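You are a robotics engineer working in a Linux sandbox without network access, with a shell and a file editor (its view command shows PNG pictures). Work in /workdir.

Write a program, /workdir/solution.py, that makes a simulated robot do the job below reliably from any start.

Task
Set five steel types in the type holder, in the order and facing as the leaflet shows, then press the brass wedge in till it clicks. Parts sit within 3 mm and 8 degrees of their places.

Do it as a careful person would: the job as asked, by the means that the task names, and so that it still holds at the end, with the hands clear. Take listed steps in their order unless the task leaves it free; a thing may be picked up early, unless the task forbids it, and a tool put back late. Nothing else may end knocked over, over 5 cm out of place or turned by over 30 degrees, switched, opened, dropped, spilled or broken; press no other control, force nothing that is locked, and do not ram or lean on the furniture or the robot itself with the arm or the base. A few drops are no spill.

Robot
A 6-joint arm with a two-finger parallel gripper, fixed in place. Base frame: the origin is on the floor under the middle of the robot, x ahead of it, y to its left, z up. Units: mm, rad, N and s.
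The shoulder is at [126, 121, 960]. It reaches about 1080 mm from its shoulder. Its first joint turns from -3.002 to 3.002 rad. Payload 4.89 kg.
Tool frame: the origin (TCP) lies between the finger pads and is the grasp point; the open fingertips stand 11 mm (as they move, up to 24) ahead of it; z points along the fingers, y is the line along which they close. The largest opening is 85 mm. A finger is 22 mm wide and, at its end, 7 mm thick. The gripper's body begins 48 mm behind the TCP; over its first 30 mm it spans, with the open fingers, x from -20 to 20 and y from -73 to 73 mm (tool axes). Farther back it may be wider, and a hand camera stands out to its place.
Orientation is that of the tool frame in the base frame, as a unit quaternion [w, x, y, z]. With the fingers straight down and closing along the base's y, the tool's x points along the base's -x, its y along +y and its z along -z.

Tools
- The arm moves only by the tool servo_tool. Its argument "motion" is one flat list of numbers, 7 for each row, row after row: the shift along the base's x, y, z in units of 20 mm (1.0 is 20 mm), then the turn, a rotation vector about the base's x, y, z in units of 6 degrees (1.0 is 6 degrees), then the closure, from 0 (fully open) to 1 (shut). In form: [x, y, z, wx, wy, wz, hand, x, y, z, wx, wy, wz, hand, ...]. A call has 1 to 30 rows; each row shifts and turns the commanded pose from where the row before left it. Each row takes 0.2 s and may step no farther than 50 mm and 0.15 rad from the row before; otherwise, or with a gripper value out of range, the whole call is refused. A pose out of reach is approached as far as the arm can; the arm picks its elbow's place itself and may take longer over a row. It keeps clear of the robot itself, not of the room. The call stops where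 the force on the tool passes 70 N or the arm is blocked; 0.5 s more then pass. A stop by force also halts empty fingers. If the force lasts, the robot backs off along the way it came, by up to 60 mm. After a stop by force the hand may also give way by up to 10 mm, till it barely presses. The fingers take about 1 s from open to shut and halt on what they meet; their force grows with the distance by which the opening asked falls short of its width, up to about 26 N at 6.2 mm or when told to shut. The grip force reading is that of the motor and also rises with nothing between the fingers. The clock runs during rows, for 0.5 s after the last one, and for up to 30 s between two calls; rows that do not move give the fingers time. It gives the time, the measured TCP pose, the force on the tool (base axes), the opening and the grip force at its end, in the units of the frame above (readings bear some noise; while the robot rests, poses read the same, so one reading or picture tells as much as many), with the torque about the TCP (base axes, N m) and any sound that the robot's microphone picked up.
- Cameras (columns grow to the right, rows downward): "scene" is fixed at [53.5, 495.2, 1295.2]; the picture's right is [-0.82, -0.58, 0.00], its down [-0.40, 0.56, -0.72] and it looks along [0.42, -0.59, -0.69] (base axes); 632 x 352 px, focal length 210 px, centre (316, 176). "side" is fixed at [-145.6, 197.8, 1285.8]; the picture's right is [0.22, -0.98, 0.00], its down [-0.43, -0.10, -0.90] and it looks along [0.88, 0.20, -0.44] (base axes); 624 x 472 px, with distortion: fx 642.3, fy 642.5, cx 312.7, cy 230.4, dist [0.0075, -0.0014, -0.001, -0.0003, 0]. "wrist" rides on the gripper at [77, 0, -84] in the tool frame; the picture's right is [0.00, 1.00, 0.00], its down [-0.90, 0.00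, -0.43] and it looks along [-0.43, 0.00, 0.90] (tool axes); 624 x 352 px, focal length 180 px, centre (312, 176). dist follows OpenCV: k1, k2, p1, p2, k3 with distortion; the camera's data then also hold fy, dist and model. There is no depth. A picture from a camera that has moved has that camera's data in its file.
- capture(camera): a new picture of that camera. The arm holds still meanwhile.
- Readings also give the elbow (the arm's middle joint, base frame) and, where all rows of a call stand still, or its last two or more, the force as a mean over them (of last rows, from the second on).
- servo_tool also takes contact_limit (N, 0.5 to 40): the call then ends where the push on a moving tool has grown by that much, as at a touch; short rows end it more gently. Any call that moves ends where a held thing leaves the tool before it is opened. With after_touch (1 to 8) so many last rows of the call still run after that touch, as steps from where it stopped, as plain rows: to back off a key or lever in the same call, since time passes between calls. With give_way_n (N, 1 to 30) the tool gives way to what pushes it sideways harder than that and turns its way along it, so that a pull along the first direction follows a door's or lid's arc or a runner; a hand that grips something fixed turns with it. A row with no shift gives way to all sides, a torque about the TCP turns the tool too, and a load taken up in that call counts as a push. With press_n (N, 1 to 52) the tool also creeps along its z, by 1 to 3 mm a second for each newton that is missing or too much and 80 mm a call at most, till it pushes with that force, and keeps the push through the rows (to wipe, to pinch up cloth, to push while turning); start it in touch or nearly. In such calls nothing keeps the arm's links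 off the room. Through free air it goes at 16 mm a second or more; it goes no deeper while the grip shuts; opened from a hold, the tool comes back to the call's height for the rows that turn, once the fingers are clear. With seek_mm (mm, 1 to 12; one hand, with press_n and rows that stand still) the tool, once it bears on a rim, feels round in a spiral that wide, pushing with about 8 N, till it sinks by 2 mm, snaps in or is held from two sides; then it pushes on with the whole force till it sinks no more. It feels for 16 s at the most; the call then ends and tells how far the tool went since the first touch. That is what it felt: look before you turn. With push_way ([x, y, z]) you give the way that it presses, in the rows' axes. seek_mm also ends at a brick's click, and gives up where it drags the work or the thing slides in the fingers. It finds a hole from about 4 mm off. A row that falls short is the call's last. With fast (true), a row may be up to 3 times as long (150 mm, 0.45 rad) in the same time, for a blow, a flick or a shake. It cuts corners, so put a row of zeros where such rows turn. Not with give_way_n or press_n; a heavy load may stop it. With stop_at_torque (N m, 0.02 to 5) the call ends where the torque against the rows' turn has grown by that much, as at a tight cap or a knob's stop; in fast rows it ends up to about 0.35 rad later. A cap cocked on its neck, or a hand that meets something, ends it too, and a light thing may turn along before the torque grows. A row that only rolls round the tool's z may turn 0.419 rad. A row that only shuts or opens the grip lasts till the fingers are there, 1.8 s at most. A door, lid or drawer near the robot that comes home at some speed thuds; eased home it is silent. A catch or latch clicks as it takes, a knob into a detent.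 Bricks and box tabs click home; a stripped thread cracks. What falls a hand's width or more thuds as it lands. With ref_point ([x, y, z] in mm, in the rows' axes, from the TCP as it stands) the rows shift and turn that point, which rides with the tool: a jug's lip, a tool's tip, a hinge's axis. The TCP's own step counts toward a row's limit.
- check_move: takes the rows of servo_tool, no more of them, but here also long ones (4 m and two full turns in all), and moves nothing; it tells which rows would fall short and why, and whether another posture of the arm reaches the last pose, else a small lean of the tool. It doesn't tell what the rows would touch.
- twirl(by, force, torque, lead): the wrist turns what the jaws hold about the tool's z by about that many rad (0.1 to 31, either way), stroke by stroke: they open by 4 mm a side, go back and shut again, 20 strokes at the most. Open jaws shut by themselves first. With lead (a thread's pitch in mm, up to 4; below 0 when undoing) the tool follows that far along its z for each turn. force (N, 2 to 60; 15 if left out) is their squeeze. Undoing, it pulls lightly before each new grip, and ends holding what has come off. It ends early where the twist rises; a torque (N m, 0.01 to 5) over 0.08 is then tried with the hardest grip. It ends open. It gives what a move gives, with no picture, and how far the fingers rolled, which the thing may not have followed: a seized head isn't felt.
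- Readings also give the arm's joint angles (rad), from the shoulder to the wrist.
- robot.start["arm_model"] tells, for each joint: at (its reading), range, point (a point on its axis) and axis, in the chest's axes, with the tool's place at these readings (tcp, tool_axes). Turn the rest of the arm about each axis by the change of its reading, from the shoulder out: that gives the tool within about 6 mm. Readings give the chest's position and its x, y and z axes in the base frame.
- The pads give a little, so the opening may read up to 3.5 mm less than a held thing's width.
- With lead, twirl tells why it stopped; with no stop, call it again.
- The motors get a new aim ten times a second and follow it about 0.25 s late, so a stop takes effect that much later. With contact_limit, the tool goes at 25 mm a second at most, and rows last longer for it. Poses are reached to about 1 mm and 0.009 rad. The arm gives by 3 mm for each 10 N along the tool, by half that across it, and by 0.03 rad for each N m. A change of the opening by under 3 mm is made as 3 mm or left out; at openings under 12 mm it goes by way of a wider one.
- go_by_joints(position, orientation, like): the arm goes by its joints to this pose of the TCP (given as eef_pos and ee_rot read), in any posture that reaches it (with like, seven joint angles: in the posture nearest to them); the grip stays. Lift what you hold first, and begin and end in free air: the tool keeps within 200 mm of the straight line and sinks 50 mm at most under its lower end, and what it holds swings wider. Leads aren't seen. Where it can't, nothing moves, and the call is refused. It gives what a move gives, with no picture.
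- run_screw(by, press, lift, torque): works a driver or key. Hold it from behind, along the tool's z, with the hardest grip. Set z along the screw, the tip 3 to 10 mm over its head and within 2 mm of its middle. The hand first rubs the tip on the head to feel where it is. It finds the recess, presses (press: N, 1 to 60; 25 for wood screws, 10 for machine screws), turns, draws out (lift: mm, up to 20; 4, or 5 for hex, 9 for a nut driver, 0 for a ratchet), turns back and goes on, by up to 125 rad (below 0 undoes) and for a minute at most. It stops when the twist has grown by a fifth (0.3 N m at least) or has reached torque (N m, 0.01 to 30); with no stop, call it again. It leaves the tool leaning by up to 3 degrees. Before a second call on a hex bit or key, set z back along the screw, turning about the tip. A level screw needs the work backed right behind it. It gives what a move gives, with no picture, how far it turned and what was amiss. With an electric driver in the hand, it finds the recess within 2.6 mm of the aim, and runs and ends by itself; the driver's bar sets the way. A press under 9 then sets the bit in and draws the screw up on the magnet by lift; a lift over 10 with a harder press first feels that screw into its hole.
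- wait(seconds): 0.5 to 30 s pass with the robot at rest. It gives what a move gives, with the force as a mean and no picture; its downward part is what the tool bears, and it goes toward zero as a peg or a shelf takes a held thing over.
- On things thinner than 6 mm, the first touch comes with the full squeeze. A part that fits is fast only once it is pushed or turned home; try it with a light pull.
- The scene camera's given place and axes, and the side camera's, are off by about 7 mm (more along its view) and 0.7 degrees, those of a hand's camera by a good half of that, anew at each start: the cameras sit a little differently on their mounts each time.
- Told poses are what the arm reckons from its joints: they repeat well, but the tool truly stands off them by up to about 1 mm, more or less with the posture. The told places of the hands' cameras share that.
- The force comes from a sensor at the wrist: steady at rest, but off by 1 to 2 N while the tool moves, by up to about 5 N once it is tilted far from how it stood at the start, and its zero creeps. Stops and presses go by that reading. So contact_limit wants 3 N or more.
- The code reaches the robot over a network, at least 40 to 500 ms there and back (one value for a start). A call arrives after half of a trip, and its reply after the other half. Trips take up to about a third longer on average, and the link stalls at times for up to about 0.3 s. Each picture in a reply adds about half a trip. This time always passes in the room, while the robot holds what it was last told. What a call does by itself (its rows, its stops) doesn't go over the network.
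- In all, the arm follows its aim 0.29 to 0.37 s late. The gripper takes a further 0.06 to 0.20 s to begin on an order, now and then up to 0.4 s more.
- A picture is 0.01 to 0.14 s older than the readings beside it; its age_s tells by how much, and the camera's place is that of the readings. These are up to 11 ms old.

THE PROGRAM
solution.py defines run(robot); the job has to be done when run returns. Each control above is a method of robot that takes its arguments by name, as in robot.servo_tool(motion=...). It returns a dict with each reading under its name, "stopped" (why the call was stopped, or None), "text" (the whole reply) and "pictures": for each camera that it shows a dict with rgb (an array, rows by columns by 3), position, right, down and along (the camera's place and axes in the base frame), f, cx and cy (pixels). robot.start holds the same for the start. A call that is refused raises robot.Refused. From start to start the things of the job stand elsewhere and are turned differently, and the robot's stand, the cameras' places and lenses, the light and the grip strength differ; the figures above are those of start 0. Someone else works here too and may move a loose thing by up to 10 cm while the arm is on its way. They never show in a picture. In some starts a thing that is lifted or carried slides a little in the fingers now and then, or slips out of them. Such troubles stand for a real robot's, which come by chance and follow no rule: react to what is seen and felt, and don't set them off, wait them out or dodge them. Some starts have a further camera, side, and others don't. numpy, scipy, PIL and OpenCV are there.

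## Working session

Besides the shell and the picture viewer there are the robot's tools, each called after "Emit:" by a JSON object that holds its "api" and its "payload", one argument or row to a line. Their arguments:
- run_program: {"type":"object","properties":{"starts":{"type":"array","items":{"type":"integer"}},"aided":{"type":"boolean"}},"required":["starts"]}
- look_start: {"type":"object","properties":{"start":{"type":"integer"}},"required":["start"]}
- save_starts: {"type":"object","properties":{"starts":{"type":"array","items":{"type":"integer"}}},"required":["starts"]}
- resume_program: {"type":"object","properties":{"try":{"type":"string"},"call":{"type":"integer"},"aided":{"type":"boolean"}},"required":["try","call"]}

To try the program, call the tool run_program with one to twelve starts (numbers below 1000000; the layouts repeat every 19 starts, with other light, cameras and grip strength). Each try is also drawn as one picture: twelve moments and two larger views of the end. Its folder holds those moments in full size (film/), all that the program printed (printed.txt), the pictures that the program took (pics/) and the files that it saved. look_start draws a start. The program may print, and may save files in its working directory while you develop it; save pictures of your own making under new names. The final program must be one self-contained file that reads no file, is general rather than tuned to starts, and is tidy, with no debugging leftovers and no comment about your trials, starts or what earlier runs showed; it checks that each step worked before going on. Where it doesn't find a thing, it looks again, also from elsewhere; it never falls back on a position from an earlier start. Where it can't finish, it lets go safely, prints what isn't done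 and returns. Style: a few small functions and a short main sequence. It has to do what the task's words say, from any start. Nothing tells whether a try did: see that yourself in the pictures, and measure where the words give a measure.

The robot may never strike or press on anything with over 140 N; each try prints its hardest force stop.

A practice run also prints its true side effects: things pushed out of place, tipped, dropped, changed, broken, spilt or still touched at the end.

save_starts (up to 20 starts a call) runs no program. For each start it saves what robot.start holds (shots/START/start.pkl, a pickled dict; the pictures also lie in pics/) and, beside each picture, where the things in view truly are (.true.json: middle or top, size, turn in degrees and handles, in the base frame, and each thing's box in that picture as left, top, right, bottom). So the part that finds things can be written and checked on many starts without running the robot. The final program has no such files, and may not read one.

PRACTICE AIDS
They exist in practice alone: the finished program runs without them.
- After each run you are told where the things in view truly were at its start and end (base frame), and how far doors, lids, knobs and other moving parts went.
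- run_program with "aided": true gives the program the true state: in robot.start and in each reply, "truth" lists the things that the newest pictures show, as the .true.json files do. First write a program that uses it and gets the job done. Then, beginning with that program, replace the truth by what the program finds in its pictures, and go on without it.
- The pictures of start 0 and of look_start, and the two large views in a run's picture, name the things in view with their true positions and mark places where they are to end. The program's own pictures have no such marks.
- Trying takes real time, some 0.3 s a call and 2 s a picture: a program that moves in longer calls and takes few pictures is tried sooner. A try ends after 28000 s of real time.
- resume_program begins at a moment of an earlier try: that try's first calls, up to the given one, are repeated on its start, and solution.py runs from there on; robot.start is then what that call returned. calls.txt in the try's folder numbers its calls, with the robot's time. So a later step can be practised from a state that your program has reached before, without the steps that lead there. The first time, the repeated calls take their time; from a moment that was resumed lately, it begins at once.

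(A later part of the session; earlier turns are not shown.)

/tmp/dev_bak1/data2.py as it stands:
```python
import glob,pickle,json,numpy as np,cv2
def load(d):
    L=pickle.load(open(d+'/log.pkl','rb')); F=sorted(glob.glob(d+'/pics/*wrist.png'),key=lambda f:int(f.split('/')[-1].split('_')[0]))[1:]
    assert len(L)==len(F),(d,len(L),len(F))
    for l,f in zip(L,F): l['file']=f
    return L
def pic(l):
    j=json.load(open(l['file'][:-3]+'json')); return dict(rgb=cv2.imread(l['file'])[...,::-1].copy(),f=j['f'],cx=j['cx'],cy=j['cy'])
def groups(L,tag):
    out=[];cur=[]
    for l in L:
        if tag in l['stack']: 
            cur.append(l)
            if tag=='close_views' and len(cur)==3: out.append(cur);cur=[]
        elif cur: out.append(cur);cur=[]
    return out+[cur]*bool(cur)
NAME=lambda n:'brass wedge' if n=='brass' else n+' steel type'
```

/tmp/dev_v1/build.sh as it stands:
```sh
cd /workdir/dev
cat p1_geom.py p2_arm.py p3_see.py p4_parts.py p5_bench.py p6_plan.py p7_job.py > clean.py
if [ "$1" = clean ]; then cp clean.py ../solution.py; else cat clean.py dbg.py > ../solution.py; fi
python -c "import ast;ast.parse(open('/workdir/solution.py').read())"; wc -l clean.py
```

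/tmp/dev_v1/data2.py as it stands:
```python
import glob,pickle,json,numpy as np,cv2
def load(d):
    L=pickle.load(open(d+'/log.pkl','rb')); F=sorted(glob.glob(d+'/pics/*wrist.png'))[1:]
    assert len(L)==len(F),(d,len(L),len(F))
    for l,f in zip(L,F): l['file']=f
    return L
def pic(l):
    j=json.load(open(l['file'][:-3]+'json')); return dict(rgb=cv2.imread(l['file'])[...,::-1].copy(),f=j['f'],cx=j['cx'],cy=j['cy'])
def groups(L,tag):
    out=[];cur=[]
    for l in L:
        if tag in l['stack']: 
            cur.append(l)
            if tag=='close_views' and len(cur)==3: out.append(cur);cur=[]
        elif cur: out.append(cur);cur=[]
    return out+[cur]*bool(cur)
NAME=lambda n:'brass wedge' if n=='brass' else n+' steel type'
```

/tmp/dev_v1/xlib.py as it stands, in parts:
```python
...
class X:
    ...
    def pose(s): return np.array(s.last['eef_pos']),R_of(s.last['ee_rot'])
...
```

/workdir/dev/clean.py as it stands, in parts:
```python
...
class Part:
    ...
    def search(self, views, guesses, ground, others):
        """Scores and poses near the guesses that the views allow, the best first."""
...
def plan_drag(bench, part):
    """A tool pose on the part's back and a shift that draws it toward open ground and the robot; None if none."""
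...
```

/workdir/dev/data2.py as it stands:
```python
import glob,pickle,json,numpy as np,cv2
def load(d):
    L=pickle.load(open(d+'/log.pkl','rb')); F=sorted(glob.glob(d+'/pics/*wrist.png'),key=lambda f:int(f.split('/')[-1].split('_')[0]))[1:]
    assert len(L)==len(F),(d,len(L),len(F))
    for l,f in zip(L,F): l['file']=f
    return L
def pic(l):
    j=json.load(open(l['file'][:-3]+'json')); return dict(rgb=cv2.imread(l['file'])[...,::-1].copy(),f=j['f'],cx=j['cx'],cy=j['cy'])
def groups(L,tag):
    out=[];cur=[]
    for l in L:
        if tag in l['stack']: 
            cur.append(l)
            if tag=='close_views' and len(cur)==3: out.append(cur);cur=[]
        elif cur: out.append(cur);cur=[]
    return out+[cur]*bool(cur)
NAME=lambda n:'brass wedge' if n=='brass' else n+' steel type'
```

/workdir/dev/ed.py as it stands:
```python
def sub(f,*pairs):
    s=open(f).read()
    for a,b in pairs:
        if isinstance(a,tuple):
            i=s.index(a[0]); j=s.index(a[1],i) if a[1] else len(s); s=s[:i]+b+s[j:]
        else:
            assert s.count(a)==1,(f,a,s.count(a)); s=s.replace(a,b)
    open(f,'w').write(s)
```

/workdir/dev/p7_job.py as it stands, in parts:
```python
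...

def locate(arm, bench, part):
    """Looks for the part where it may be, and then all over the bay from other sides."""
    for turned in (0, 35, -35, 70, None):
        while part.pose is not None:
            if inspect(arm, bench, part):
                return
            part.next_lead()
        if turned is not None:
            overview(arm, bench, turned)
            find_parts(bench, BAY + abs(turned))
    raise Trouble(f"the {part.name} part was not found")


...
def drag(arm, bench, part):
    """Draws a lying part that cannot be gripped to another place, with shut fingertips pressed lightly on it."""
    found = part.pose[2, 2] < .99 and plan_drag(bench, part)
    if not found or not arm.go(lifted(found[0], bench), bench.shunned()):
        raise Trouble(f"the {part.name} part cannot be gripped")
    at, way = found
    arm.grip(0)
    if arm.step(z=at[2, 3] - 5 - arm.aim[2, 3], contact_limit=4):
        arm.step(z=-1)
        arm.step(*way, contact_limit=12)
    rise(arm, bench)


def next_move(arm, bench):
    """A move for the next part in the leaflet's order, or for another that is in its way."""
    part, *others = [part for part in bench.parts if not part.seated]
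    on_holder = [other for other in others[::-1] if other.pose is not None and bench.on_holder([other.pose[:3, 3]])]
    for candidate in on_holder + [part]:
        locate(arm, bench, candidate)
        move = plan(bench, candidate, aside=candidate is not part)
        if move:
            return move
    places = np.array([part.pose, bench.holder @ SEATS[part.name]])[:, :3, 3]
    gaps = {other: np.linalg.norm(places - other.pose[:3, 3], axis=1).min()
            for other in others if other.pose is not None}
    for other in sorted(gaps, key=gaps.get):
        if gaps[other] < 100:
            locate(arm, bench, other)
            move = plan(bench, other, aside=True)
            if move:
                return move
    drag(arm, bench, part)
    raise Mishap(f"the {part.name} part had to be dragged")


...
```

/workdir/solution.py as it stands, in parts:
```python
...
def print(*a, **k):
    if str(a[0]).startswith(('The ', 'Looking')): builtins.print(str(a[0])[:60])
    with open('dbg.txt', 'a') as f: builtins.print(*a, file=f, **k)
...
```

Emit:
{"api": "run_program", "payload": {
  "starts": [209,210,211,212,213,214,215,216,217,218],
  "aided": true
}}

```text
start 209: the program ran to its end; ended at 555 s after 243 calls; force stops 0; side effects: none; picture: runs/023_start209/film.png
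truly, at the start (base frame, mm): white steel type middle [541.0, 253.0, 764.0], turned 21.0 degrees; blue steel type middle [655.0, 433.0, 772.0], turned -26.0 degrees; green steel type middle [438.0, 405.0, 764.0], turned 149.0 degrees; yellow steel type middle [662.0, 309.0, 764.0], turned -10.0 degrees; red steel type middle [742.0, 282.0, 764.0], turned -158.0 degrees; brass wedge middle [608.0, 317.0, 747.0], turned -13.0 degrees
truly, at the end (base frame, mm): white steel type middle [644.0, 403.0, 784.0], turned 0.0 degrees; blue steel type middle [658.0, 403.0, 784.0], turned 0.0 degrees; green steel type middle [672.0, 403.0, 784.0], turned 0.0 degrees; yellow steel type middle [687.0, 403.0, 784.0], turned 0.0 degrees; red steel type middle [701.0, 403.0, 784.0], turned 0.0 degrees; brass wedge middle [716.0, 403.0, 786.0], turned 180.0 degrees; orange steel type middle [857.0, 399.0, 770.0], turned 0.0 degrees; wedge block middle [730.0, 508.0, 752.0], turned 0.0 degrees; type block middle [525.0, 423.0, 751.0], turned 0.0 degrees; type block middle [835.0, 423.0, 751.0], turned 0.0 degrees; purple steel type middle [503.0, 447.0, 770.0], turned 0.0 degrees; pink steel type middle [857.0, 447.0, 770.0], turned -90.0 degrees; bearing roller middle [371.0, 333.0, 756.0], turned 0.0 degrees; bearing roller middle [371.0, 373.0, 756.0], turned 0.0 degrees; bearing roller middle [371.0, 413.0, 756.0], turned 0.0 degrees; leaflet middle [752.0, 709.0, 873.0], turned -1.0 degrees
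The five types are set and the wedge has clicked in.

start 210: the program ran to its end; ended at 871 s after 368 calls; force stops 0; side effects: none; picture: runs/023_start210/film.png
truly, at the start (base frame, mm): white steel type middle [808.0, 568.0, 764.0], turned 57.0 degrees; blue steel type middle [791.0, 369.0, 764.0], turned -136.0 degrees; green steel type middle [709.0, 336.0, 764.0], turned -170.0 degrees; yellow steel type middle [674.0, 422.0, 772.0], turned 104.0 degrees; red steel type middle [567.0, 549.0, 764.0], turned -46.0 degrees; brass wedge middle [695.0, 519.0, 747.0], turned -9.0 degrees; bearing roller middle [371.0, 423.0, 756.0], turned 0.0 degrees; bearing roller middle [371.0, 383.0, 756.0], turned 0.0 degrees; bearing roller middle [371.0, 463.0, 756.0], turned 0.0 degrees; bearing roller middle [329.0, 423.0, 756.0], turned 0.0 degrees; bearing roller middle [329.0, 383.0, 756.0], turned 0.0 degrees; purple steel type middle [503.0, 497.0, 770.0], turned 0.0 degrees; roller block middle [350.0, 423.0, 746.0], turned 0.0 degrees; bearing roller middle [329.0, 463.0, 756.0], turned 0.0 degrees; type block middle [525.0, 473.0, 751.0], turned 0.0 degrees; black end plate middle [335.0, 543.0, 744.0], turned 180.0 degrees
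truly, at the end (base frame, mm): white steel type middle [644.0, 452.0, 784.0], turned 0.0 degrees; blue steel type middle [658.0, 452.0, 784.0], turned 0.0 degrees; green steel type middle [672.0, 453.0, 784.0], turned 0.0 degrees; yellow steel type middle [686.0, 453.0, 784.0], turned 0.0 degrees; red steel type middle [700.0, 452.0, 784.0], turned 0.0 degrees; brass wedge middle [716.0, 453.0, 786.0], turned -180.0 degrees; wedge block middle [726.0, 551.0, 752.0], turned -4.0 degrees; orange steel type middle [857.0, 449.0, 770.0], turned 0.0 degrees; type block middle [835.0, 473.0, 751.0], turned 0.0 degrees; type block middle [525.0, 473.0, 751.0], turned 0.0 degrees; pink steel type middle [857.0, 497.0, 770.0], turned -90.0 degrees; purple steel type middle [503.0, 497.0, 770.0], turned 0.0 degrees; leaflet middle [731.0, 733.0, 873.0], turned 6.0 degrees; bearing roller middle [371.0, 383.0, 756.0], turned 0.0 degrees; bearing roller middle [371.0, 423.0, 756.0], turned 0.0 degrees; bearing roller middle [371.0, 463.0, 756.0], turned 0.0 degrees
Looking again: the part slipped out.
Looking again: the part slipped out.
The five types are set and the wedge has clicked in.

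start 211: the program ran to its end; ended at 927 s after 397 calls; force stops 0; side effects: none; picture: runs/023_start211/film.png
truly, at the start (base frame, mm): white steel type middle [880.0, 382.0, 764.0], turned 140.0 degrees; blue steel type middle [749.0, 545.0, 764.0], turned 142.0 degrees; green steel type middle [547.0, 342.0, 764.0], turned 109.0 degrees; yellow steel type middle [609.0, 605.0, 764.0], turned 100.0 degrees; red steel type middle [721.0, 598.0, 764.0], turned -4.0 degrees; brass wedge middle [685.0, 559.0, 747.0], turned -95.0 degrees; bearing roller middle [429.0, 423.0, 756.0], turned 0.0 degrees; bearing roller middle [429.0, 383.0, 756.0], turned 0.0 degrees; bearing roller middle [471.0, 423.0, 756.0], turned 0.0 degrees; bearing roller middle [471.0, 383.0, 756.0], turned 0.0 degrees; bearing roller middle [429.0, 463.0, 756.0], turned 0.0 degrees; bearing roller middle [471.0, 463.0, 756.0], turned 0.0 degrees; roller block middle [450.0, 423.0, 746.0], turned 0.0 degrees; purple steel type middle [603.0, 497.0, 770.0], turned 0.0 degrees; black end plate middle [435.0, 543.0, 744.0], turned 180.0 degrees; type block middle [625.0, 473.0, 751.0], turned 0.0 degrees
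truly, at the end (base frame, mm): white steel type middle [744.0, 453.0, 784.0], turned 0.0 degrees; blue steel type middle [758.0, 453.0, 784.0], turned 0.0 degrees; green steel type middle [772.0, 453.0, 784.0], turned 0.0 degrees; yellow steel type middle [786.0, 453.0, 784.0], turned 0.0 degrees; red steel type middle [800.0, 453.0, 784.0], turned 0.0 degrees; brass wedge middle [816.0, 453.0, 786.0], turned 179.0 degrees; orange steel type middle [957.0, 449.0, 770.0], turned 0.0 degrees; wedge block middle [830.0, 558.0, 752.0], turned 0.0 degrees; type block middle [625.0, 473.0, 751.0], turned 0.0 degrees; type block middle [935.0, 473.0, 751.0], turned 0.0 degrees; purple steel type middle [603.0, 497.0, 770.0], turned 0.0 degrees; pink steel type middle [957.0, 497.0, 770.0], turned -90.0 degrees; bearing roller middle [471.0, 383.0, 756.0], turned 0.0 degrees; bearing roller middle [471.0, 423.0, 756.0], turned 0.0 degrees; bearing roller middle [471.0, 463.0, 756.0], turned 0.0 degrees; leaflet middle [794.0, 764.0, 873.0], turned -8.0 degrees
Looking again: the part slipped out.
Looking again: the part slipped out.
The five types are set and the wedge has clicked in.

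start 212: the program ran to its end; ended at 714 s after 289 calls; force stops 0; side effects: none; picture: runs/023_start212/film.png
truly, at the start (base frame, mm): white steel type middle [568.0, 635.0, 764.0], turned -157.0 degrees; blue steel type middle [788.0, 647.0, 764.0], turned 177.0 degrees; green steel type middle [791.0, 406.0, 764.0], turned 85.0 degrees; yellow steel type middle [631.0, 618.0, 764.0], turned 176.0 degrees; red steel type middle [800.0, 353.0, 764.0], turned 11.0 degrees; brass wedge middle [704.0, 450.0, 750.0], turned -86.0 degrees; bearing roller middle [371.0, 433.0, 756.0], turned 0.0 degrees; type block middle [525.0, 523.0, 751.0], turned 0.0 degrees; purple steel type middle [503.0, 547.0, 770.0], turned 0.0 degrees; bearing roller middle [371.0, 473.0, 756.0], turned 0.0 degrees; bearing roller middle [329.0, 433.0, 756.0], turned 0.0 degrees
truly, at the end (base frame, mm): white steel type middle [644.0, 503.0, 784.0], turned 0.0 degrees; blue steel type middle [658.0, 503.0, 784.0], turned 0.0 degrees; green steel type middle [672.0, 503.0, 784.0], turned 0.0 degrees; yellow steel type middle [686.0, 503.0, 784.0], turned 0.0 degrees; red steel type middle [700.0, 503.0, 784.0], turned 0.0 degrees; brass wedge middle [716.0, 503.0, 786.0], turned 0.0 degrees; orange steel type middle [857.0, 499.0, 770.0], turned 0.0 degrees; wedge block middle [730.0, 608.0, 752.0], turned 0.0 degrees; type block middle [835.0, 523.0, 751.0], turned 0.0 degrees; type block middle [525.0, 523.0, 751.0], turned 0.0 degrees; pink steel type middle [857.0, 547.0, 770.0], turned -90.0 degrees; purple steel type middle [503.0, 547.0, 770.0], turned 0.0 degrees; bearing roller middle [371.0, 433.0, 756.0], turned 0.0 degrees; bearing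 roller middle [371.0, 473.0, 756.0], turned 0.0 degrees; bearing roller middle [371.0, 513.0, 756.0], turned 0.0 degrees; roller block middle [350.0, 473.0, 746.0], turned 0.0 degrees
Looking again: the part slipped out.
The five types are set and the wedge has clicked in.

start 213: the program ran to its end; ended at 824 s after 320 calls; force stops 0; side effects: none; picture: runs/023_start213/film.png
truly, at the start (base frame, mm): white steel type middle [581.0, 470.0, 747.0], turned -95.0 degrees; blue steel type middle [719.0, 437.0, 772.0], turned -146.0 degrees; green steel type middle [631.0, 353.0, 764.0], turned 110.0 degrees; yellow steel type middle [638.0, 548.0, 764.0], turned 149.0 degrees; red steel type middle [676.0, 293.0, 764.0], turned -14.0 degrees; brass wedge middle [594.0, 526.0, 747.0], turned -92.0 degrees; purple steel type middle [503.0, 447.0, 770.0], turned 0.0 degrees; type block middle [525.0, 423.0, 751.0], turned 0.0 degrees; bearing roller middle [371.0, 373.0, 756.0], turned 0.0 degrees; bearing roller middle [371.0, 413.0, 756.0], turned 0.0 degrees; bearing roller middle [371.0, 333.0, 756.0], turned 0.0 degrees; roller block middle [350.0, 373.0, 746.0], turned 0.0 degrees; bearing roller middle [329.0, 373.0, 756.0], turned 0.0 degrees; bearing roller middle [329.0, 413.0, 756.0], turned 0.0 degrees; bearing roller middle [329.0, 333.0, 756.0], turned 0.0 degrees; black end plate middle [335.0, 493.0, 744.0], turned 180.0 degrees
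truly, at the end (base frame, mm): white steel type middle [644.0, 403.0, 784.0], turned 0.0 degrees; blue steel type middle [658.0, 403.0, 784.0], turned 0.0 degrees; green steel type middle [672.0, 403.0, 784.0], turned 0.0 degrees; yellow steel type middle [686.0, 403.0, 784.0], turned 0.0 degrees; red steel type middle [700.0, 403.0, 784.0], turned 0.0 degrees; brass wedge middle [716.0, 403.0, 786.0], turned 180.0 degrees; orange steel type middle [857.0, 399.0, 770.0], turned 0.0 degrees; wedge block middle [730.0, 508.0, 752.0], turned 0.0 degrees; type block middle [525.0, 423.0, 751.0], turned 0.0 degrees; type block middle [835.0, 423.0, 751.0], turned 0.0 degrees; purple steel type middle [503.0, 447.0, 770.0], turned 0.0 degrees; pink steel type middle [857.0, 447.0, 770.0], turned -90.0 degrees; bearing roller middle [371.0, 333.0, 756.0], turned 0.0 degrees; bearing roller middle [371.0, 373.0, 756.0], turned 0.0 degrees; bearing roller middle [371.0, 413.0, 756.0], turned 0.0 degrees; roller block middle [350.0, 373.0, 746.0], turned 0.0 degrees
The five types are set and the wedge has clicked in.

start 214: the program ran to its end; ended at 757 s after 265 calls; force stops 0; side effects: none; picture: runs/023_start214/film.png
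truly, at the start (base frame, mm): white steel type middle [573.0, 233.0, 764.0], turned -64.0 degrees; blue steel type middle [654.0, 497.0, 764.0], turned 6.0 degrees; green steel type middle [541.0, 505.0, 764.0], turned -112.0 degrees; yellow steel type middle [776.0, 287.0, 764.0], turned 44.0 degrees; red steel type middle [442.0, 545.0, 764.0], turned -135.0 degrees; brass wedge middle [604.0, 538.0, 747.0], turned 15.0 degrees; bearing roller middle [371.0, 333.0, 756.0], turned 0.0 degrees; bearing roller middle [329.0, 333.0, 756.0], turned 0.0 degrees; bearing roller middle [371.0, 373.0, 756.0], turned 0.0 degrees; bearing roller middle [329.0, 373.0, 756.0], turned 0.0 degrees; roller block middle [350.0, 373.0, 746.0], turned 0.0 degrees; bearing roller middle [371.0, 413.0, 756.0], turned 0.0 degrees; bearing roller middle [329.0, 413.0, 756.0], turned 0.0 degrees; purple steel type middle [503.0, 447.0, 770.0], turned 0.0 degrees; type block middle [525.0, 423.0, 751.0], turned 0.0 degrees; black end plate middle [335.0, 493.0, 744.0], turned 180.0 degrees
truly, at the end (base frame, mm): white steel type middle [644.0, 403.0, 784.0], turned 0.0 degrees; blue steel type middle [658.0, 403.0, 784.0], turned 0.0 degrees; green steel type middle [672.0, 403.0, 784.0], turned 0.0 degrees; yellow steel type middle [686.0, 403.0, 784.0], turned 0.0 degrees; red steel type middle [700.0, 403.0, 784.0], turned 0.0 degrees; brass wedge middle [716.0, 403.0, 786.0], turned -180.0 degrees; orange steel type middle [857.0, 399.0, 770.0], turned 0.0 degrees; wedge block middle [730.0, 508.0, 752.0], turned 0.0 degrees; type block middle [835.0, 423.0, 751.0], turned 0.0 degrees; type block middle [525.0, 423.0, 751.0], turned 0.0 degrees; pink steel type middle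 [857.0, 447.0, 770.0], turned -90.0 degrees; purple steel type middle [503.0, 447.0, 770.0], turned 0.0 degrees; leaflet middle [753.0, 678.0, 873.0], turned 1.0 degrees; bearing roller middle [371.0, 333.0, 756.0], turned 0.0 degrees; bearing roller middle [371.0, 373.0, 756.0], turned 0.0 degrees; bearing roller middle [371.0, 413.0, 756.0], turned 0.0 degrees
Looking again: the part slipped out.
The five types are set and the wedge has clicked in.

start 215: the program ran to its end; ended at 518 s after 222 calls; force stops 0; side effects: none; picture: runs/023_start215/film.png
truly, at the start (base frame, mm): white steel type middle [805.0, 419.0, 772.0], turned 77.0 degrees; blue steel type middle [691.0, 529.0, 764.0], turned 100.0 degrees; green steel type middle [743.0, 568.0, 764.0], turned 96.0 degrees; yellow steel type middle [750.0, 614.0, 764.0], turned -14.0 degrees; red steel type middle [777.0, 359.0, 764.0], turned 21.0 degrees; brass wedge middle [588.0, 346.0, 747.0], turned -117.0 degrees; bearing roller middle [471.0, 383.0, 756.0], turned 0.0 degrees; bearing roller middle [429.0, 383.0, 756.0], turned 0.0 degrees
truly, at the end (base frame, mm): white steel type middle [744.0, 453.0, 784.0], turned 0.0 degrees; blue steel type middle [758.0, 453.0, 784.0], turned 0.0 degrees; green steel type middle [772.0, 453.0, 784.0], turned 0.0 degrees; yellow steel type middle [786.0, 453.0, 784.0], turned 0.0 degrees; red steel type middle [800.0, 453.0, 784.0], turned 0.0 degrees; brass wedge middle [816.0, 453.0, 786.0], turned 180.0 degrees; orange steel type middle [957.0, 449.0, 770.0], turned 0.0 degrees; wedge block middle [830.0, 558.0, 752.0], turned 0.0 degrees; type block middle [625.0, 473.0, 751.0], turned 0.0 degrees; type block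 middle [935.0, 473.0, 751.0], turned 0.0 degrees; purple steel type middle [603.0, 497.0, 770.0], turned 0.0 degrees; pink steel type middle [957.0, 497.0, 770.0], turned -90.0 degrees; bearing roller middle [471.0, 383.0, 756.0], turned 0.0 degrees; bearing roller middle [471.0, 423.0, 756.0], turned 0.0 degrees; bearing roller middle [471.0, 463.0, 756.0], turned 0.0 degrees; roller block middle [450.0, 423.0, 746.0], turned 0.0 degrees
The five types are set and the wedge has clicked in.

start 216: the program ran to its end; ended at 708 s after 266 calls; force stops 0; side effects: none; picture: runs/023_start216/film.png
truly, at the start (base frame, mm): white steel type middle [637.0, 517.0, 747.0], turned 104.0 degrees; blue steel type middle [702.0, 380.0, 764.0], turned -160.0 degrees; green steel type middle [612.0, 588.0, 764.0], turned -156.0 degrees; yellow steel type middle [545.0, 308.0, 764.0], turned -177.0 degrees; red steel type middle [491.0, 556.0, 764.0], turned 99.0 degrees; brass wedge middle [441.0, 561.0, 747.0], turned -102.0 degrees; bearing roller middle [279.0, 383.0, 756.0], turned 0.0 degrees; bearing roller middle [321.0, 383.0, 756.0], turned 0.0 degrees; bearing roller middle [279.0, 423.0, 756.0], turned 0.0 degrees; bearing roller middle [321.0, 423.0, 756.0], turned 0.0 degrees; bearing roller middle [279.0, 463.0, 756.0], turned 0.0 degrees; roller block middle [300.0, 423.0, 746.0], turned 0.0 degrees; bearing roller middle [321.0, 463.0, 756.0], turned 0.0 degrees; black end plate middle [285.0, 543.0, 744.0], turned 180.0 degrees; flanged inner race middle [50.0, 398.0, 758.0], turned 0.0 degrees; purple steel type middle [453.0, 497.0, 770.0], turned 0.0 degrees
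truly, at the end (base frame, mm): white steel type middle [594.0, 453.0, 784.0], turned 0.0 degrees; blue steel type middle [608.0, 453.0, 784.0], turned 0.0 degrees; green steel type middle [622.0, 453.0, 784.0], turned 0.0 degrees; yellow steel type middle [636.0, 453.0, 784.0], turned 0.0 degrees; red steel type middle [650.0, 453.0, 784.0], turned 0.0 degrees; brass wedge middle [666.0, 453.0, 786.0], turned 0.0 degrees; orange steel type middle [807.0, 449.0, 770.0], turned 0.0 degrees; wedge block middle [680.0, 558.0, 752.0], turned 0.0 degrees; type block middle [475.0, 473.0, 751.0], turned 0.0 degrees; type block middle [785.0, 473.0, 751.0], turned 0.0 degrees; purple steel type middle [453.0, 497.0, 770.0], turned 0.0 degrees; pink steel type middle [807.0, 497.0, 770.0], turned -90.0 degrees; bearing roller middle [321.0, 383.0, 756.0], turned 0.0 degrees; bearing roller middle [321.0, 423.0, 756.0], turned 0.0 degrees; bearing roller middle [321.0, 463.0, 756.0], turned 0.0 degrees; leaflet middle [706.0, 744.0, 873.0], turned 3.0 degrees
The five types are set and the wedge has clicked in.

start 217: the program ran to its end; ended at 945 s after 365 calls; force stops 0; side effects: none; picture: runs/023_start217/film.png
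truly, at the start (base frame, mm): white steel type middle [802.0, 294.0, 764.0], turned -141.0 degrees; blue steel type middle [637.0, 175.0, 764.0], turned 119.0 degrees; green steel type middle [670.0, 320.0, 764.0], turned 2.0 degrees; yellow steel type middle [633.0, 399.0, 764.0], turned 157.0 degrees; red steel type middle [580.0, 196.0, 764.0], turned -156.0 degrees; brass wedge middle [691.0, 379.0, 747.0], turned 31.0 degrees; bearing roller middle [356.0, 468.0, 756.0], turned -45.0 degrees; bearing roller middle [385.0, 496.0, 756.0], turned -45.0 degrees; bearing roller middle [327.0, 498.0, 756.0], turned -45.0 degrees; bearing roller middle [413.0, 525.0, 756.0], turned -45.0 degrees; purple steel type middle [530.0, 455.0, 770.0], turned -45.0 degrees; bearing roller middle [355.0, 526.0, 756.0], turned -45.0 degrees; roller block middle [370.0, 511.0, 746.0], turned -45.0 degrees; bearing roller middle [383.0, 554.0, 756.0], turned -45.0 degrees; type block middle [529.0, 423.0, 751.0], turned -45.0 degrees; black end plate middle [444.0, 607.0, 744.0], turned 135.0 degrees
truly, at the end (base frame, mm): white steel type middle [599.0, 325.0, 784.0], turned -45.0 degrees; blue steel type middle [609.0, 315.0, 784.0], turned -45.0 degrees; green steel type middle [619.0, 305.0, 784.0], turned -45.0 degrees; yellow steel type middle [628.0, 295.0, 784.0], turned -45.0 degrees; red steel type middle [639.0, 285.0, 784.0], turned -45.0 degrees; brass wedge middle [650.0, 274.0, 786.0], turned -45.0 degrees; orange steel type middle [747.0, 171.0, 770.0], turned -45.0 degrees; wedge block middle [734.0, 338.0, 752.0], turned -45.0 degrees; type block middle [748.0, 204.0, 751.0], turned -45.0 degrees; type block middle [529.0, 423.0, 751.0], turned -45.0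 degrees; pink steel type middle [781.0, 205.0, 770.0], turned -135.0 degrees; purple steel type middle [530.0, 455.0, 770.0], turned -45.0 degrees; leaflet middle [864.0, 450.0, 873.0], turned -48.0 degrees; bearing roller middle [356.0, 468.0, 756.0], turned -45.0 degrees; bearing roller middle [385.0, 496.0, 756.0], turned -45.0 degrees; bearing roller middle [413.0, 525.0, 756.0], turned -45.0 degrees
Looking again: the part slipped out.
Looking again: the part slipped out.
Looking again: the part slipped out.
The five types are set and the wedge has clicked in.

start 218: the program ran to its end; ended at 623 s after 244 calls; force stops 0; side effects: none; picture: runs/023_start218/film.png
truly, at the start (base frame, mm): white steel type middle [614.0, 496.0, 764.0], turned 119.0 degrees; blue steel type middle [674.0, 496.0, 764.0], turned -68.0 degrees; green steel type middle [623.0, 305.0, 764.0], turned -5.0 degrees; yellow steel type middle [872.0, 319.0, 764.0], turned 6.0 degrees; red steel type middle [442.0, 393.0, 764.0], turned -6.0 degrees; brass wedge middle [898.0, 509.0, 747.0], turned 90.0 degrees; bearing roller middle [371.0, 333.0, 756.0], turned 0.0 degrees; bearing roller middle [329.0, 333.0, 756.0], turned 0.0 degrees; bearing roller middle [371.0, 373.0, 756.0], turned 0.0 degrees
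truly, at the end (base frame, mm): white steel type middle [644.0, 403.0, 784.0], turned 0.0 degrees; blue steel type middle [658.0, 403.0, 784.0], turned 0.0 degrees; green steel type middle [672.0, 403.0, 784.0], turned 0.0 degrees; yellow steel type middle [686.0, 403.0, 784.0], turned 0.0 degrees; red steel type middle [700.0, 403.0, 784.0], turned 0.0 degrees; brass wedge middle [716.0, 403.0, 786.0], turned -180.0 degrees; orange steel type middle [857.0, 399.0, 770.0], turned 0.0 degrees; wedge block middle [730.0, 508.0, 752.0], turned 0.0 degrees; type block middle [525.0, 423.0, 751.0], turned 0.0 degrees; type block middle [835.0, 423.0, 751.0], turned 0.0 degrees; purple steel type middle [503.0, 447.0, 770.0], turned 0.0 degrees; pink steel type middle [857.0, 447.0, 770.0], turned -90.0 degrees; bearing roller middle [371.0, 333.0, 756.0], turned 0.0 degrees; bearing roller middle [371.0, 373.0, 756.0], turned 0.0 degrees; bearing roller middle [371.0, 413.0, 756.0], turned 0.0 degrees; leaflet middle [679.0, 705.0, 873.0], turned 13.0 degrees
The five types are set and the wedge has clicked in.
```

```bash
cd /workdir; sh rep.sh 023 | cut -c1-700
```

```text
start209 7 moves:  sink 3.3 [0.1 1.1 1.2] | OK | END t 554.7 pics 65 cpu 120 
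start210 10 moves: part slipped out. | part slipped out. | OK | END t 870.8 pics 106 cpu 193 
start211 11 moves: part slipped out. |  inspect True blue e2.6 score 0.40 yaw err 0 [-31.4 92. 25. ] pic 43 | part slipped out. |  inspect True blue e2.6 score 0.34 yaw err 0 [-145.1 -123.8 25.1] pic 71 |  inspect True yellow e2.6 score 0.32 yaw err 1 [-171.4 151.8 25. ] pic 85 | OK | END t 926.6 pics 110 cpu 246 
start212 8 moves: part slipped out. | OK | END t 714.3 pics 83 cpu 154 
start213 10 moves: OK | END t 823.6 pics 82 cpu 140 
start214 7 moves: part slipped out. | OK | END t 757.2 pics 78 cpu 158 
start215 6 moves: OK | END t 518.0 pics 60 cpu 114 
start216 8 moves: OK | END t 707.8 pics 70 cpu 126 
start217 9 moves: part slipped out. | part slipped out. | part slipped out. | OK | END t 944.9 pics 114 cpu 304 
start218 7 moves: OK | END t 622.5 pics 65 cpu 124 
```

View /workdir/runs/023_start218/film.png

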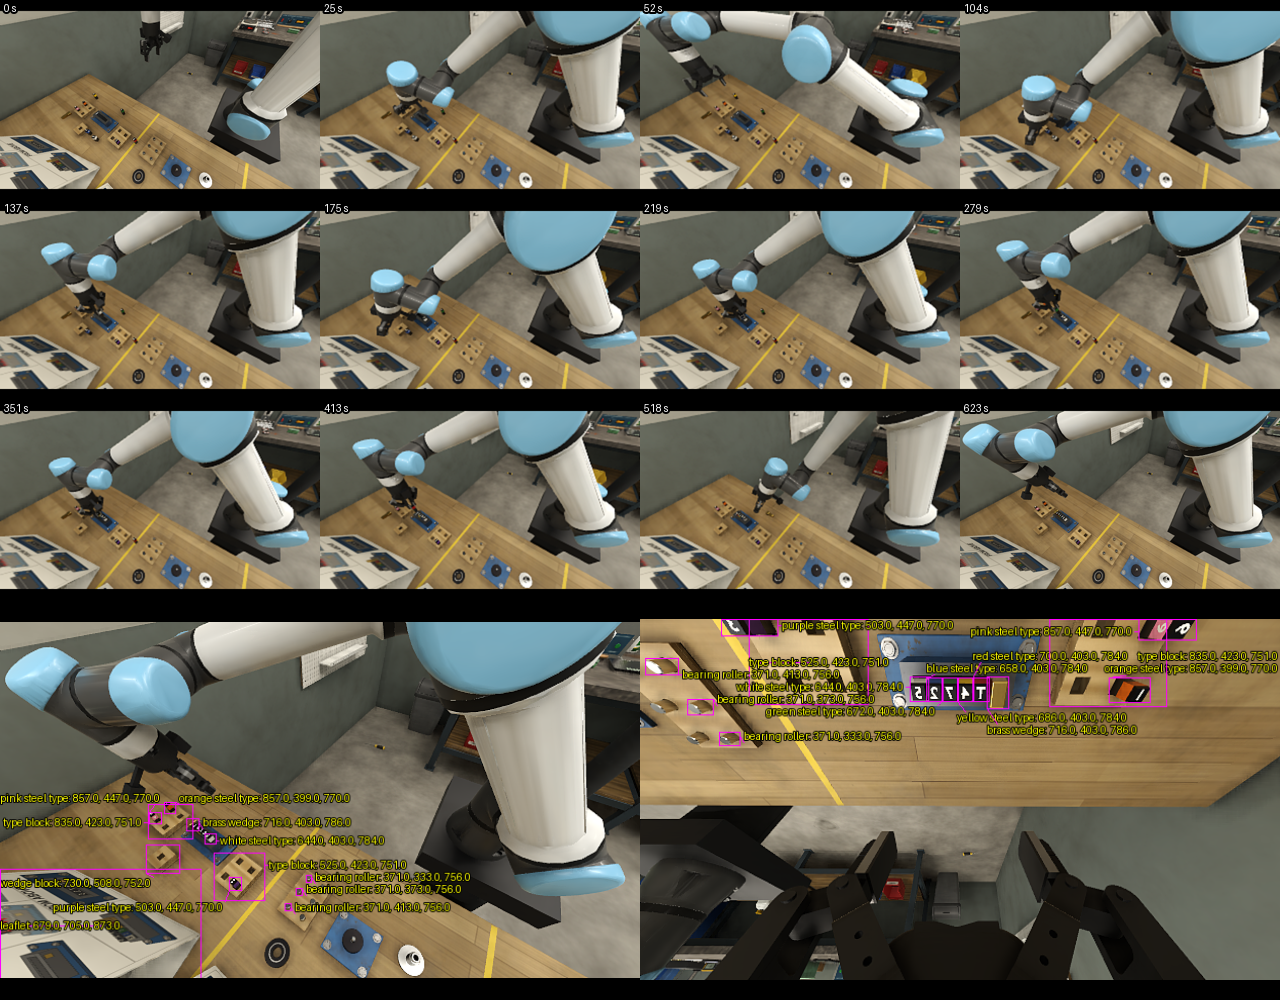

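```bash
cd /workdir/dev; python - <<'E'
exec(open('clean.py').read())
from data2 import *
L=load('../runs/023_start218'); G=groups(L,'overview')[0]
a=pic(G[6])['rgb'][:200,112:512]; b=pic(L[-2])['rgb'][:200,112:512]
cv2.imwrite('/tmp/a.png',cv2.resize(np.hstack([a,b]),None,fx=2,fy=2,interpolation=cv2.INTER_CUBIC)[...,::-1])
E
```

```text
(no output)
```

View /tmp/a.png

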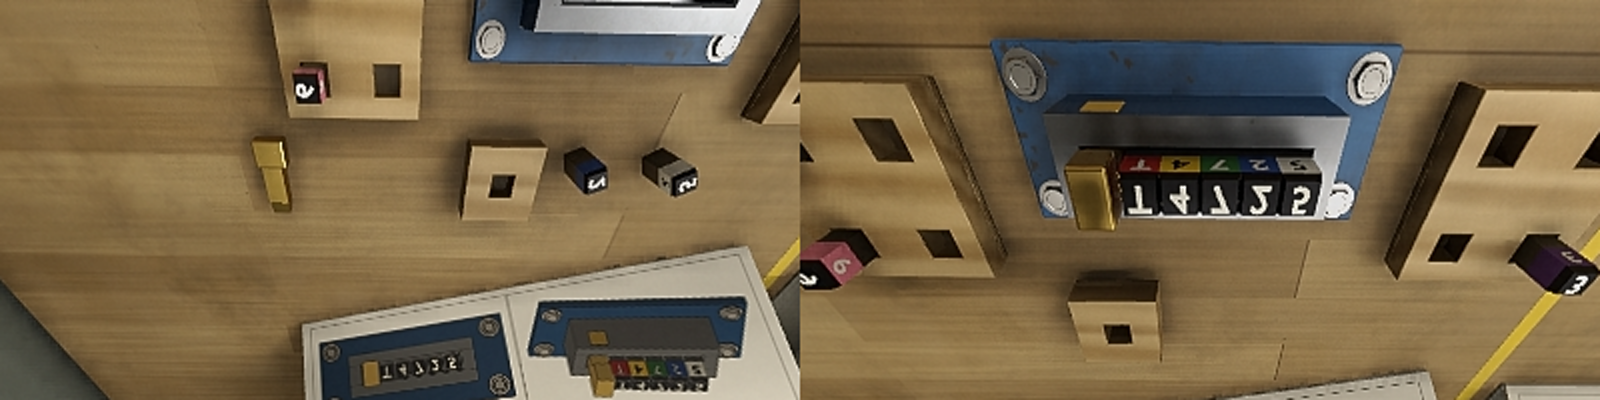

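```bash
cd /workdir/dev; python - <<'E'
from ed import sub
sub('p7_job.py',
('''    found = part.pose[2, 2] < .99 and plan_drag(bench, part)
''','''    locate(arm, bench, part)
    found = part.pose[2, 2] < .99 and plan_drag(bench, part)
'''),
('''    """A move for the next part in the leaflet's order, or for another that is in its way."""''',
'''    """A move for the next part in the leaflet's order, or for one in its way; failing that, the part is dragged."""'''))
E
sh build.sh clean; awk 'length>120' clean.py; python -m pyflakes ../solution.py 2>&1 | head; python - <<'E'
import ast,re
s=open('/workdir/solution.py').read(); t=ast.parse(s)
names=[n.name for n in ast.walk(t) if isinstance(n,(ast.FunctionDef,ast.ClassDef))]+[x.id for n in t.body if isinstance(n,ast.Assign) for g in n.targets for x in ast.walk(g) if isinstance(x,ast.Name)]
print('unused',[n for n in names if len(re.findall(r'\b'+n+r'\b',s))<2])
print('longest',sorted([(n.end_lineno-n.lineno+1,n.name) for n in ast.walk(t) if isinstance(n,ast.FunctionDef)])[-5:])
print([l.strip() for l in s.split('\n') if re.search(r'truth|open\(|print\(|pickle|start \d',l)])
E
sed -n '/^def free_spots/,/^# ---.* looking/p' ../solution.py | head -120
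```

```text
1308 clean.py
python3.13: No module named pyflakes
unused ['run']
longest [(21, 'follow'), (21, 'grasps'), (23, 'guesses'), (24, 'moves'), (31, 'fit')]
['print(f"The {doubtful[0].name} part does not sit right.")', 'print(f"Looking again: {mishap}.")', 'print("The five types are set and the wedge has clicked in.")', 'print(f"The job is not done: {trouble}. Parts not set: {\', \'.join(loose) or \'none\'}.")']
def free_spots(bench, part):
    """Up to three places on the bare bench, well within reach and away from all other things, the best first."""
    spots = bench.spots(10, BAY - 90, FRONT)
    free = clearance([box(shift(*spots.T), (-1, 1), (-1, 1), (1, 3))], bench.things(part), 75.)
    bare = looks_like(bench.views, "wood", spots[:, None] + grid([-30, 0, 30], [-30, 0, 30], [0])) > .6
    found = []
    for i in np.argsort(.05 * np.abs(np.hypot(*spots[:, :2].T) - 650) - free):
        if bare[i] and free[i] > 30 and all(np.linalg.norm(spots[i] - other) > 70 for other in found):
            found.append(spots[i])
    return [shift(*spot) @ turn("z", np.arange(0, 360, 60)) for spot in found[:3]]


def onward_goals(bench, part, aside):
    """Sets of poses to bring the part to, the best first: its seat, then handier attitudes to take it up from."""
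    upright, upper = part.pose[2, 2] > .99, np.argmax(np.abs(part.pose[2, :3]))
    if not aside and (upright or not part.is_type):
        yield True, bench.holder @ SEATS[part.name] @ turn("z", [0] if part.is_type else [0, 180])
    for places in free_spots(bench, part):
        if part.is_type and not upright:
            yield False, part.dropped(places, bench.ground)
        if not part.is_type and upper != 0:
            yield False, part.dropped(np.concatenate([places @ turn("y", a) for a in (-90, 90)]), bench.ground)
    if not part.is_type and upper == 1 and not aside:
        yield False, bench.blocks[2] @ shift(z=32) @ turn("z", [0, 90, 180, 270])


def level_goals(bench, part):
    """Poses at the free places in which the part stands as it does now, or else lies on its lowest side."""
    upper = 2 if part.pose[2, 2] > .99 else np.argmax(np.abs(part.pose[2, :2]))
    level = [turn("y", -90), turn("x", 90), np.eye(4)][upper] @ turn("yxx"[upper], 180 * (part.pose[2, upper] < 0))
    return [(False, part.dropped(place[None] @ level, bench.ground))
            for places in free_spots(bench, part) for place in places]


def moves(bench, part, goals, failed):
    """The best move to each set of goals that can be reached; grasps like those that failed cost more."""
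    picks = []
    for width, G, cost in grasps(part):
        cost = cost + strain(part.pose @ G, width, bench, part)
        for grasp in failed:
            alike = np.sum(G[:, :3, :3] * grasp[:3, :3], axis=1)
            cost = cost + (alike.sum(1) > 2.9) + 1.5 * (np.abs(alike[:, 1]) > .9)
        best = np.argsort(cost)[:min(np.isfinite(cost).sum(), 1500)]
        picks.append((width, G[best], cost[best]))
    for is_seat, poses in goals:
        found = []
        for goal, (width, G, cost) in itertools.product(poses, picks):
            usable = np.abs(G[:, 1, 1]) > .9 if is_seat else np.abs((goal @ G)[:, 2, 1]) < .2
            total = cost[usable] + strain(goal @ G[usable], width, bench, part)
            if is_seat:
                total[bench.room(goal @ shift(ENTRY + 2, 0, -3) @ G[usable], width, part) < 0] = np.inf
            if np.isfinite(total).any():
                found.append(Move(total.min(), part, G[usable][np.argmin(total)], width, goal, is_seat))
        for move in sorted(found, key=lambda move: move.cost):
            ends = [lifted(pose @ move.grasp, bench, bulk(move.grasp)) for pose in (part.pose, move.goal)]
            if route(*ends, 0, bench.shunned(part), bulk(move.grasp)):
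                yield move
                break


def headway(bench, part, aside=False, failed=()):
    """The first easy move that brings the part nearer to its seat, or else the least hard; None if there is none."""
    hard = []
    for move in moves(bench, part, onward_goals(bench, part, aside), failed):
        if move.cost < EASY:
            return move
        hard.append(move)
    return min(hard, key=lambda move: move.cost, default=None)


def plan(bench, part, aside=False):
    """The part's next move: onward, or else to a place from which that is easy, or only out of the way."""
    origin, direct = part.pose, headway(bench, part, aside, part.failed)
    if direct and direct.cost < EASY:
        return direct
    for move in moves(bench, part, level_goals(bench, part), part.failed):
        if aside:
            if np.linalg.norm((move.goal - origin)[:2, 3]) > 40:
                return move
            continue
        part.pose = move.goal
        after, part.pose = headway(bench, part), origin
        if after and after.cost < EASY:
            return move
    return direct


def pressing(points, yaws, leans):
    """Tool poses that put the shut fingertips, or their lower edge, on one of the points; the least leaning first."""
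    lean, yaw = grid(leans, yaws).T[..., None]
    tips = turn("z", yaw) @ turn("y", lean) @ DOWN @ shift(9 * np.sign(lean), 0, -fingertip(0))
    return (shift(*np.transpose(points)) @ tips).reshape(-1, 4, 4)


def plan_drag(bench, part):
    """A tool pose on the part's back and a shift that draws it toward open ground and the robot; None if none."""
    ways = apply(turn("z", np.arange(0, 360, 15)), grid(range(10, 91, 10), [0], [0]))
    ends = shift(*ways.reshape(-1, 3).T) @ shift(z=1.5) @ part.pose
    free = clearance(part.shape.boxes(ends), bench.things(part), 25.)
    free[(inverse(bench.holder) @ ends)[:, 1, 3] < FRONT] = -np.inf
    passable = np.minimum.accumulate(free.reshape(len(ways), -1), axis=1).ravel() > -2
    merit = free - .2 * np.hypot(*ends[:, :2, 3].T) + .1 * np.linalg.norm(ways, axis=-1).ravel()
    points = apply(part.pose, part.shape.points * [.7, .7, .8])
    points = points[points[:, 2] > points[:, 2].max() - 2]
    points = points[np.argsort(np.linalg.norm(points - points.mean(0), axis=1))[::3]] + 2 * UP
    poses = pressing(points, np.arange(0, 360, 30), (0, 20, 40, 60))
    poses = poses[np.isfinite(strain(poses, 0, bench, part))]
    for way in ways.reshape(-1, 3)[passable][np.argsort(-merit[passable])][:30]:
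        fine = np.all([bench.room(shift(*share * way) @ poses, 0, part) > 1 for share in (.25, .5, .75, 1)], axis=0)
        if fine.any():
            return poses[fine][0], way
    return None


# ---------------------------------------------------------------- looking
```

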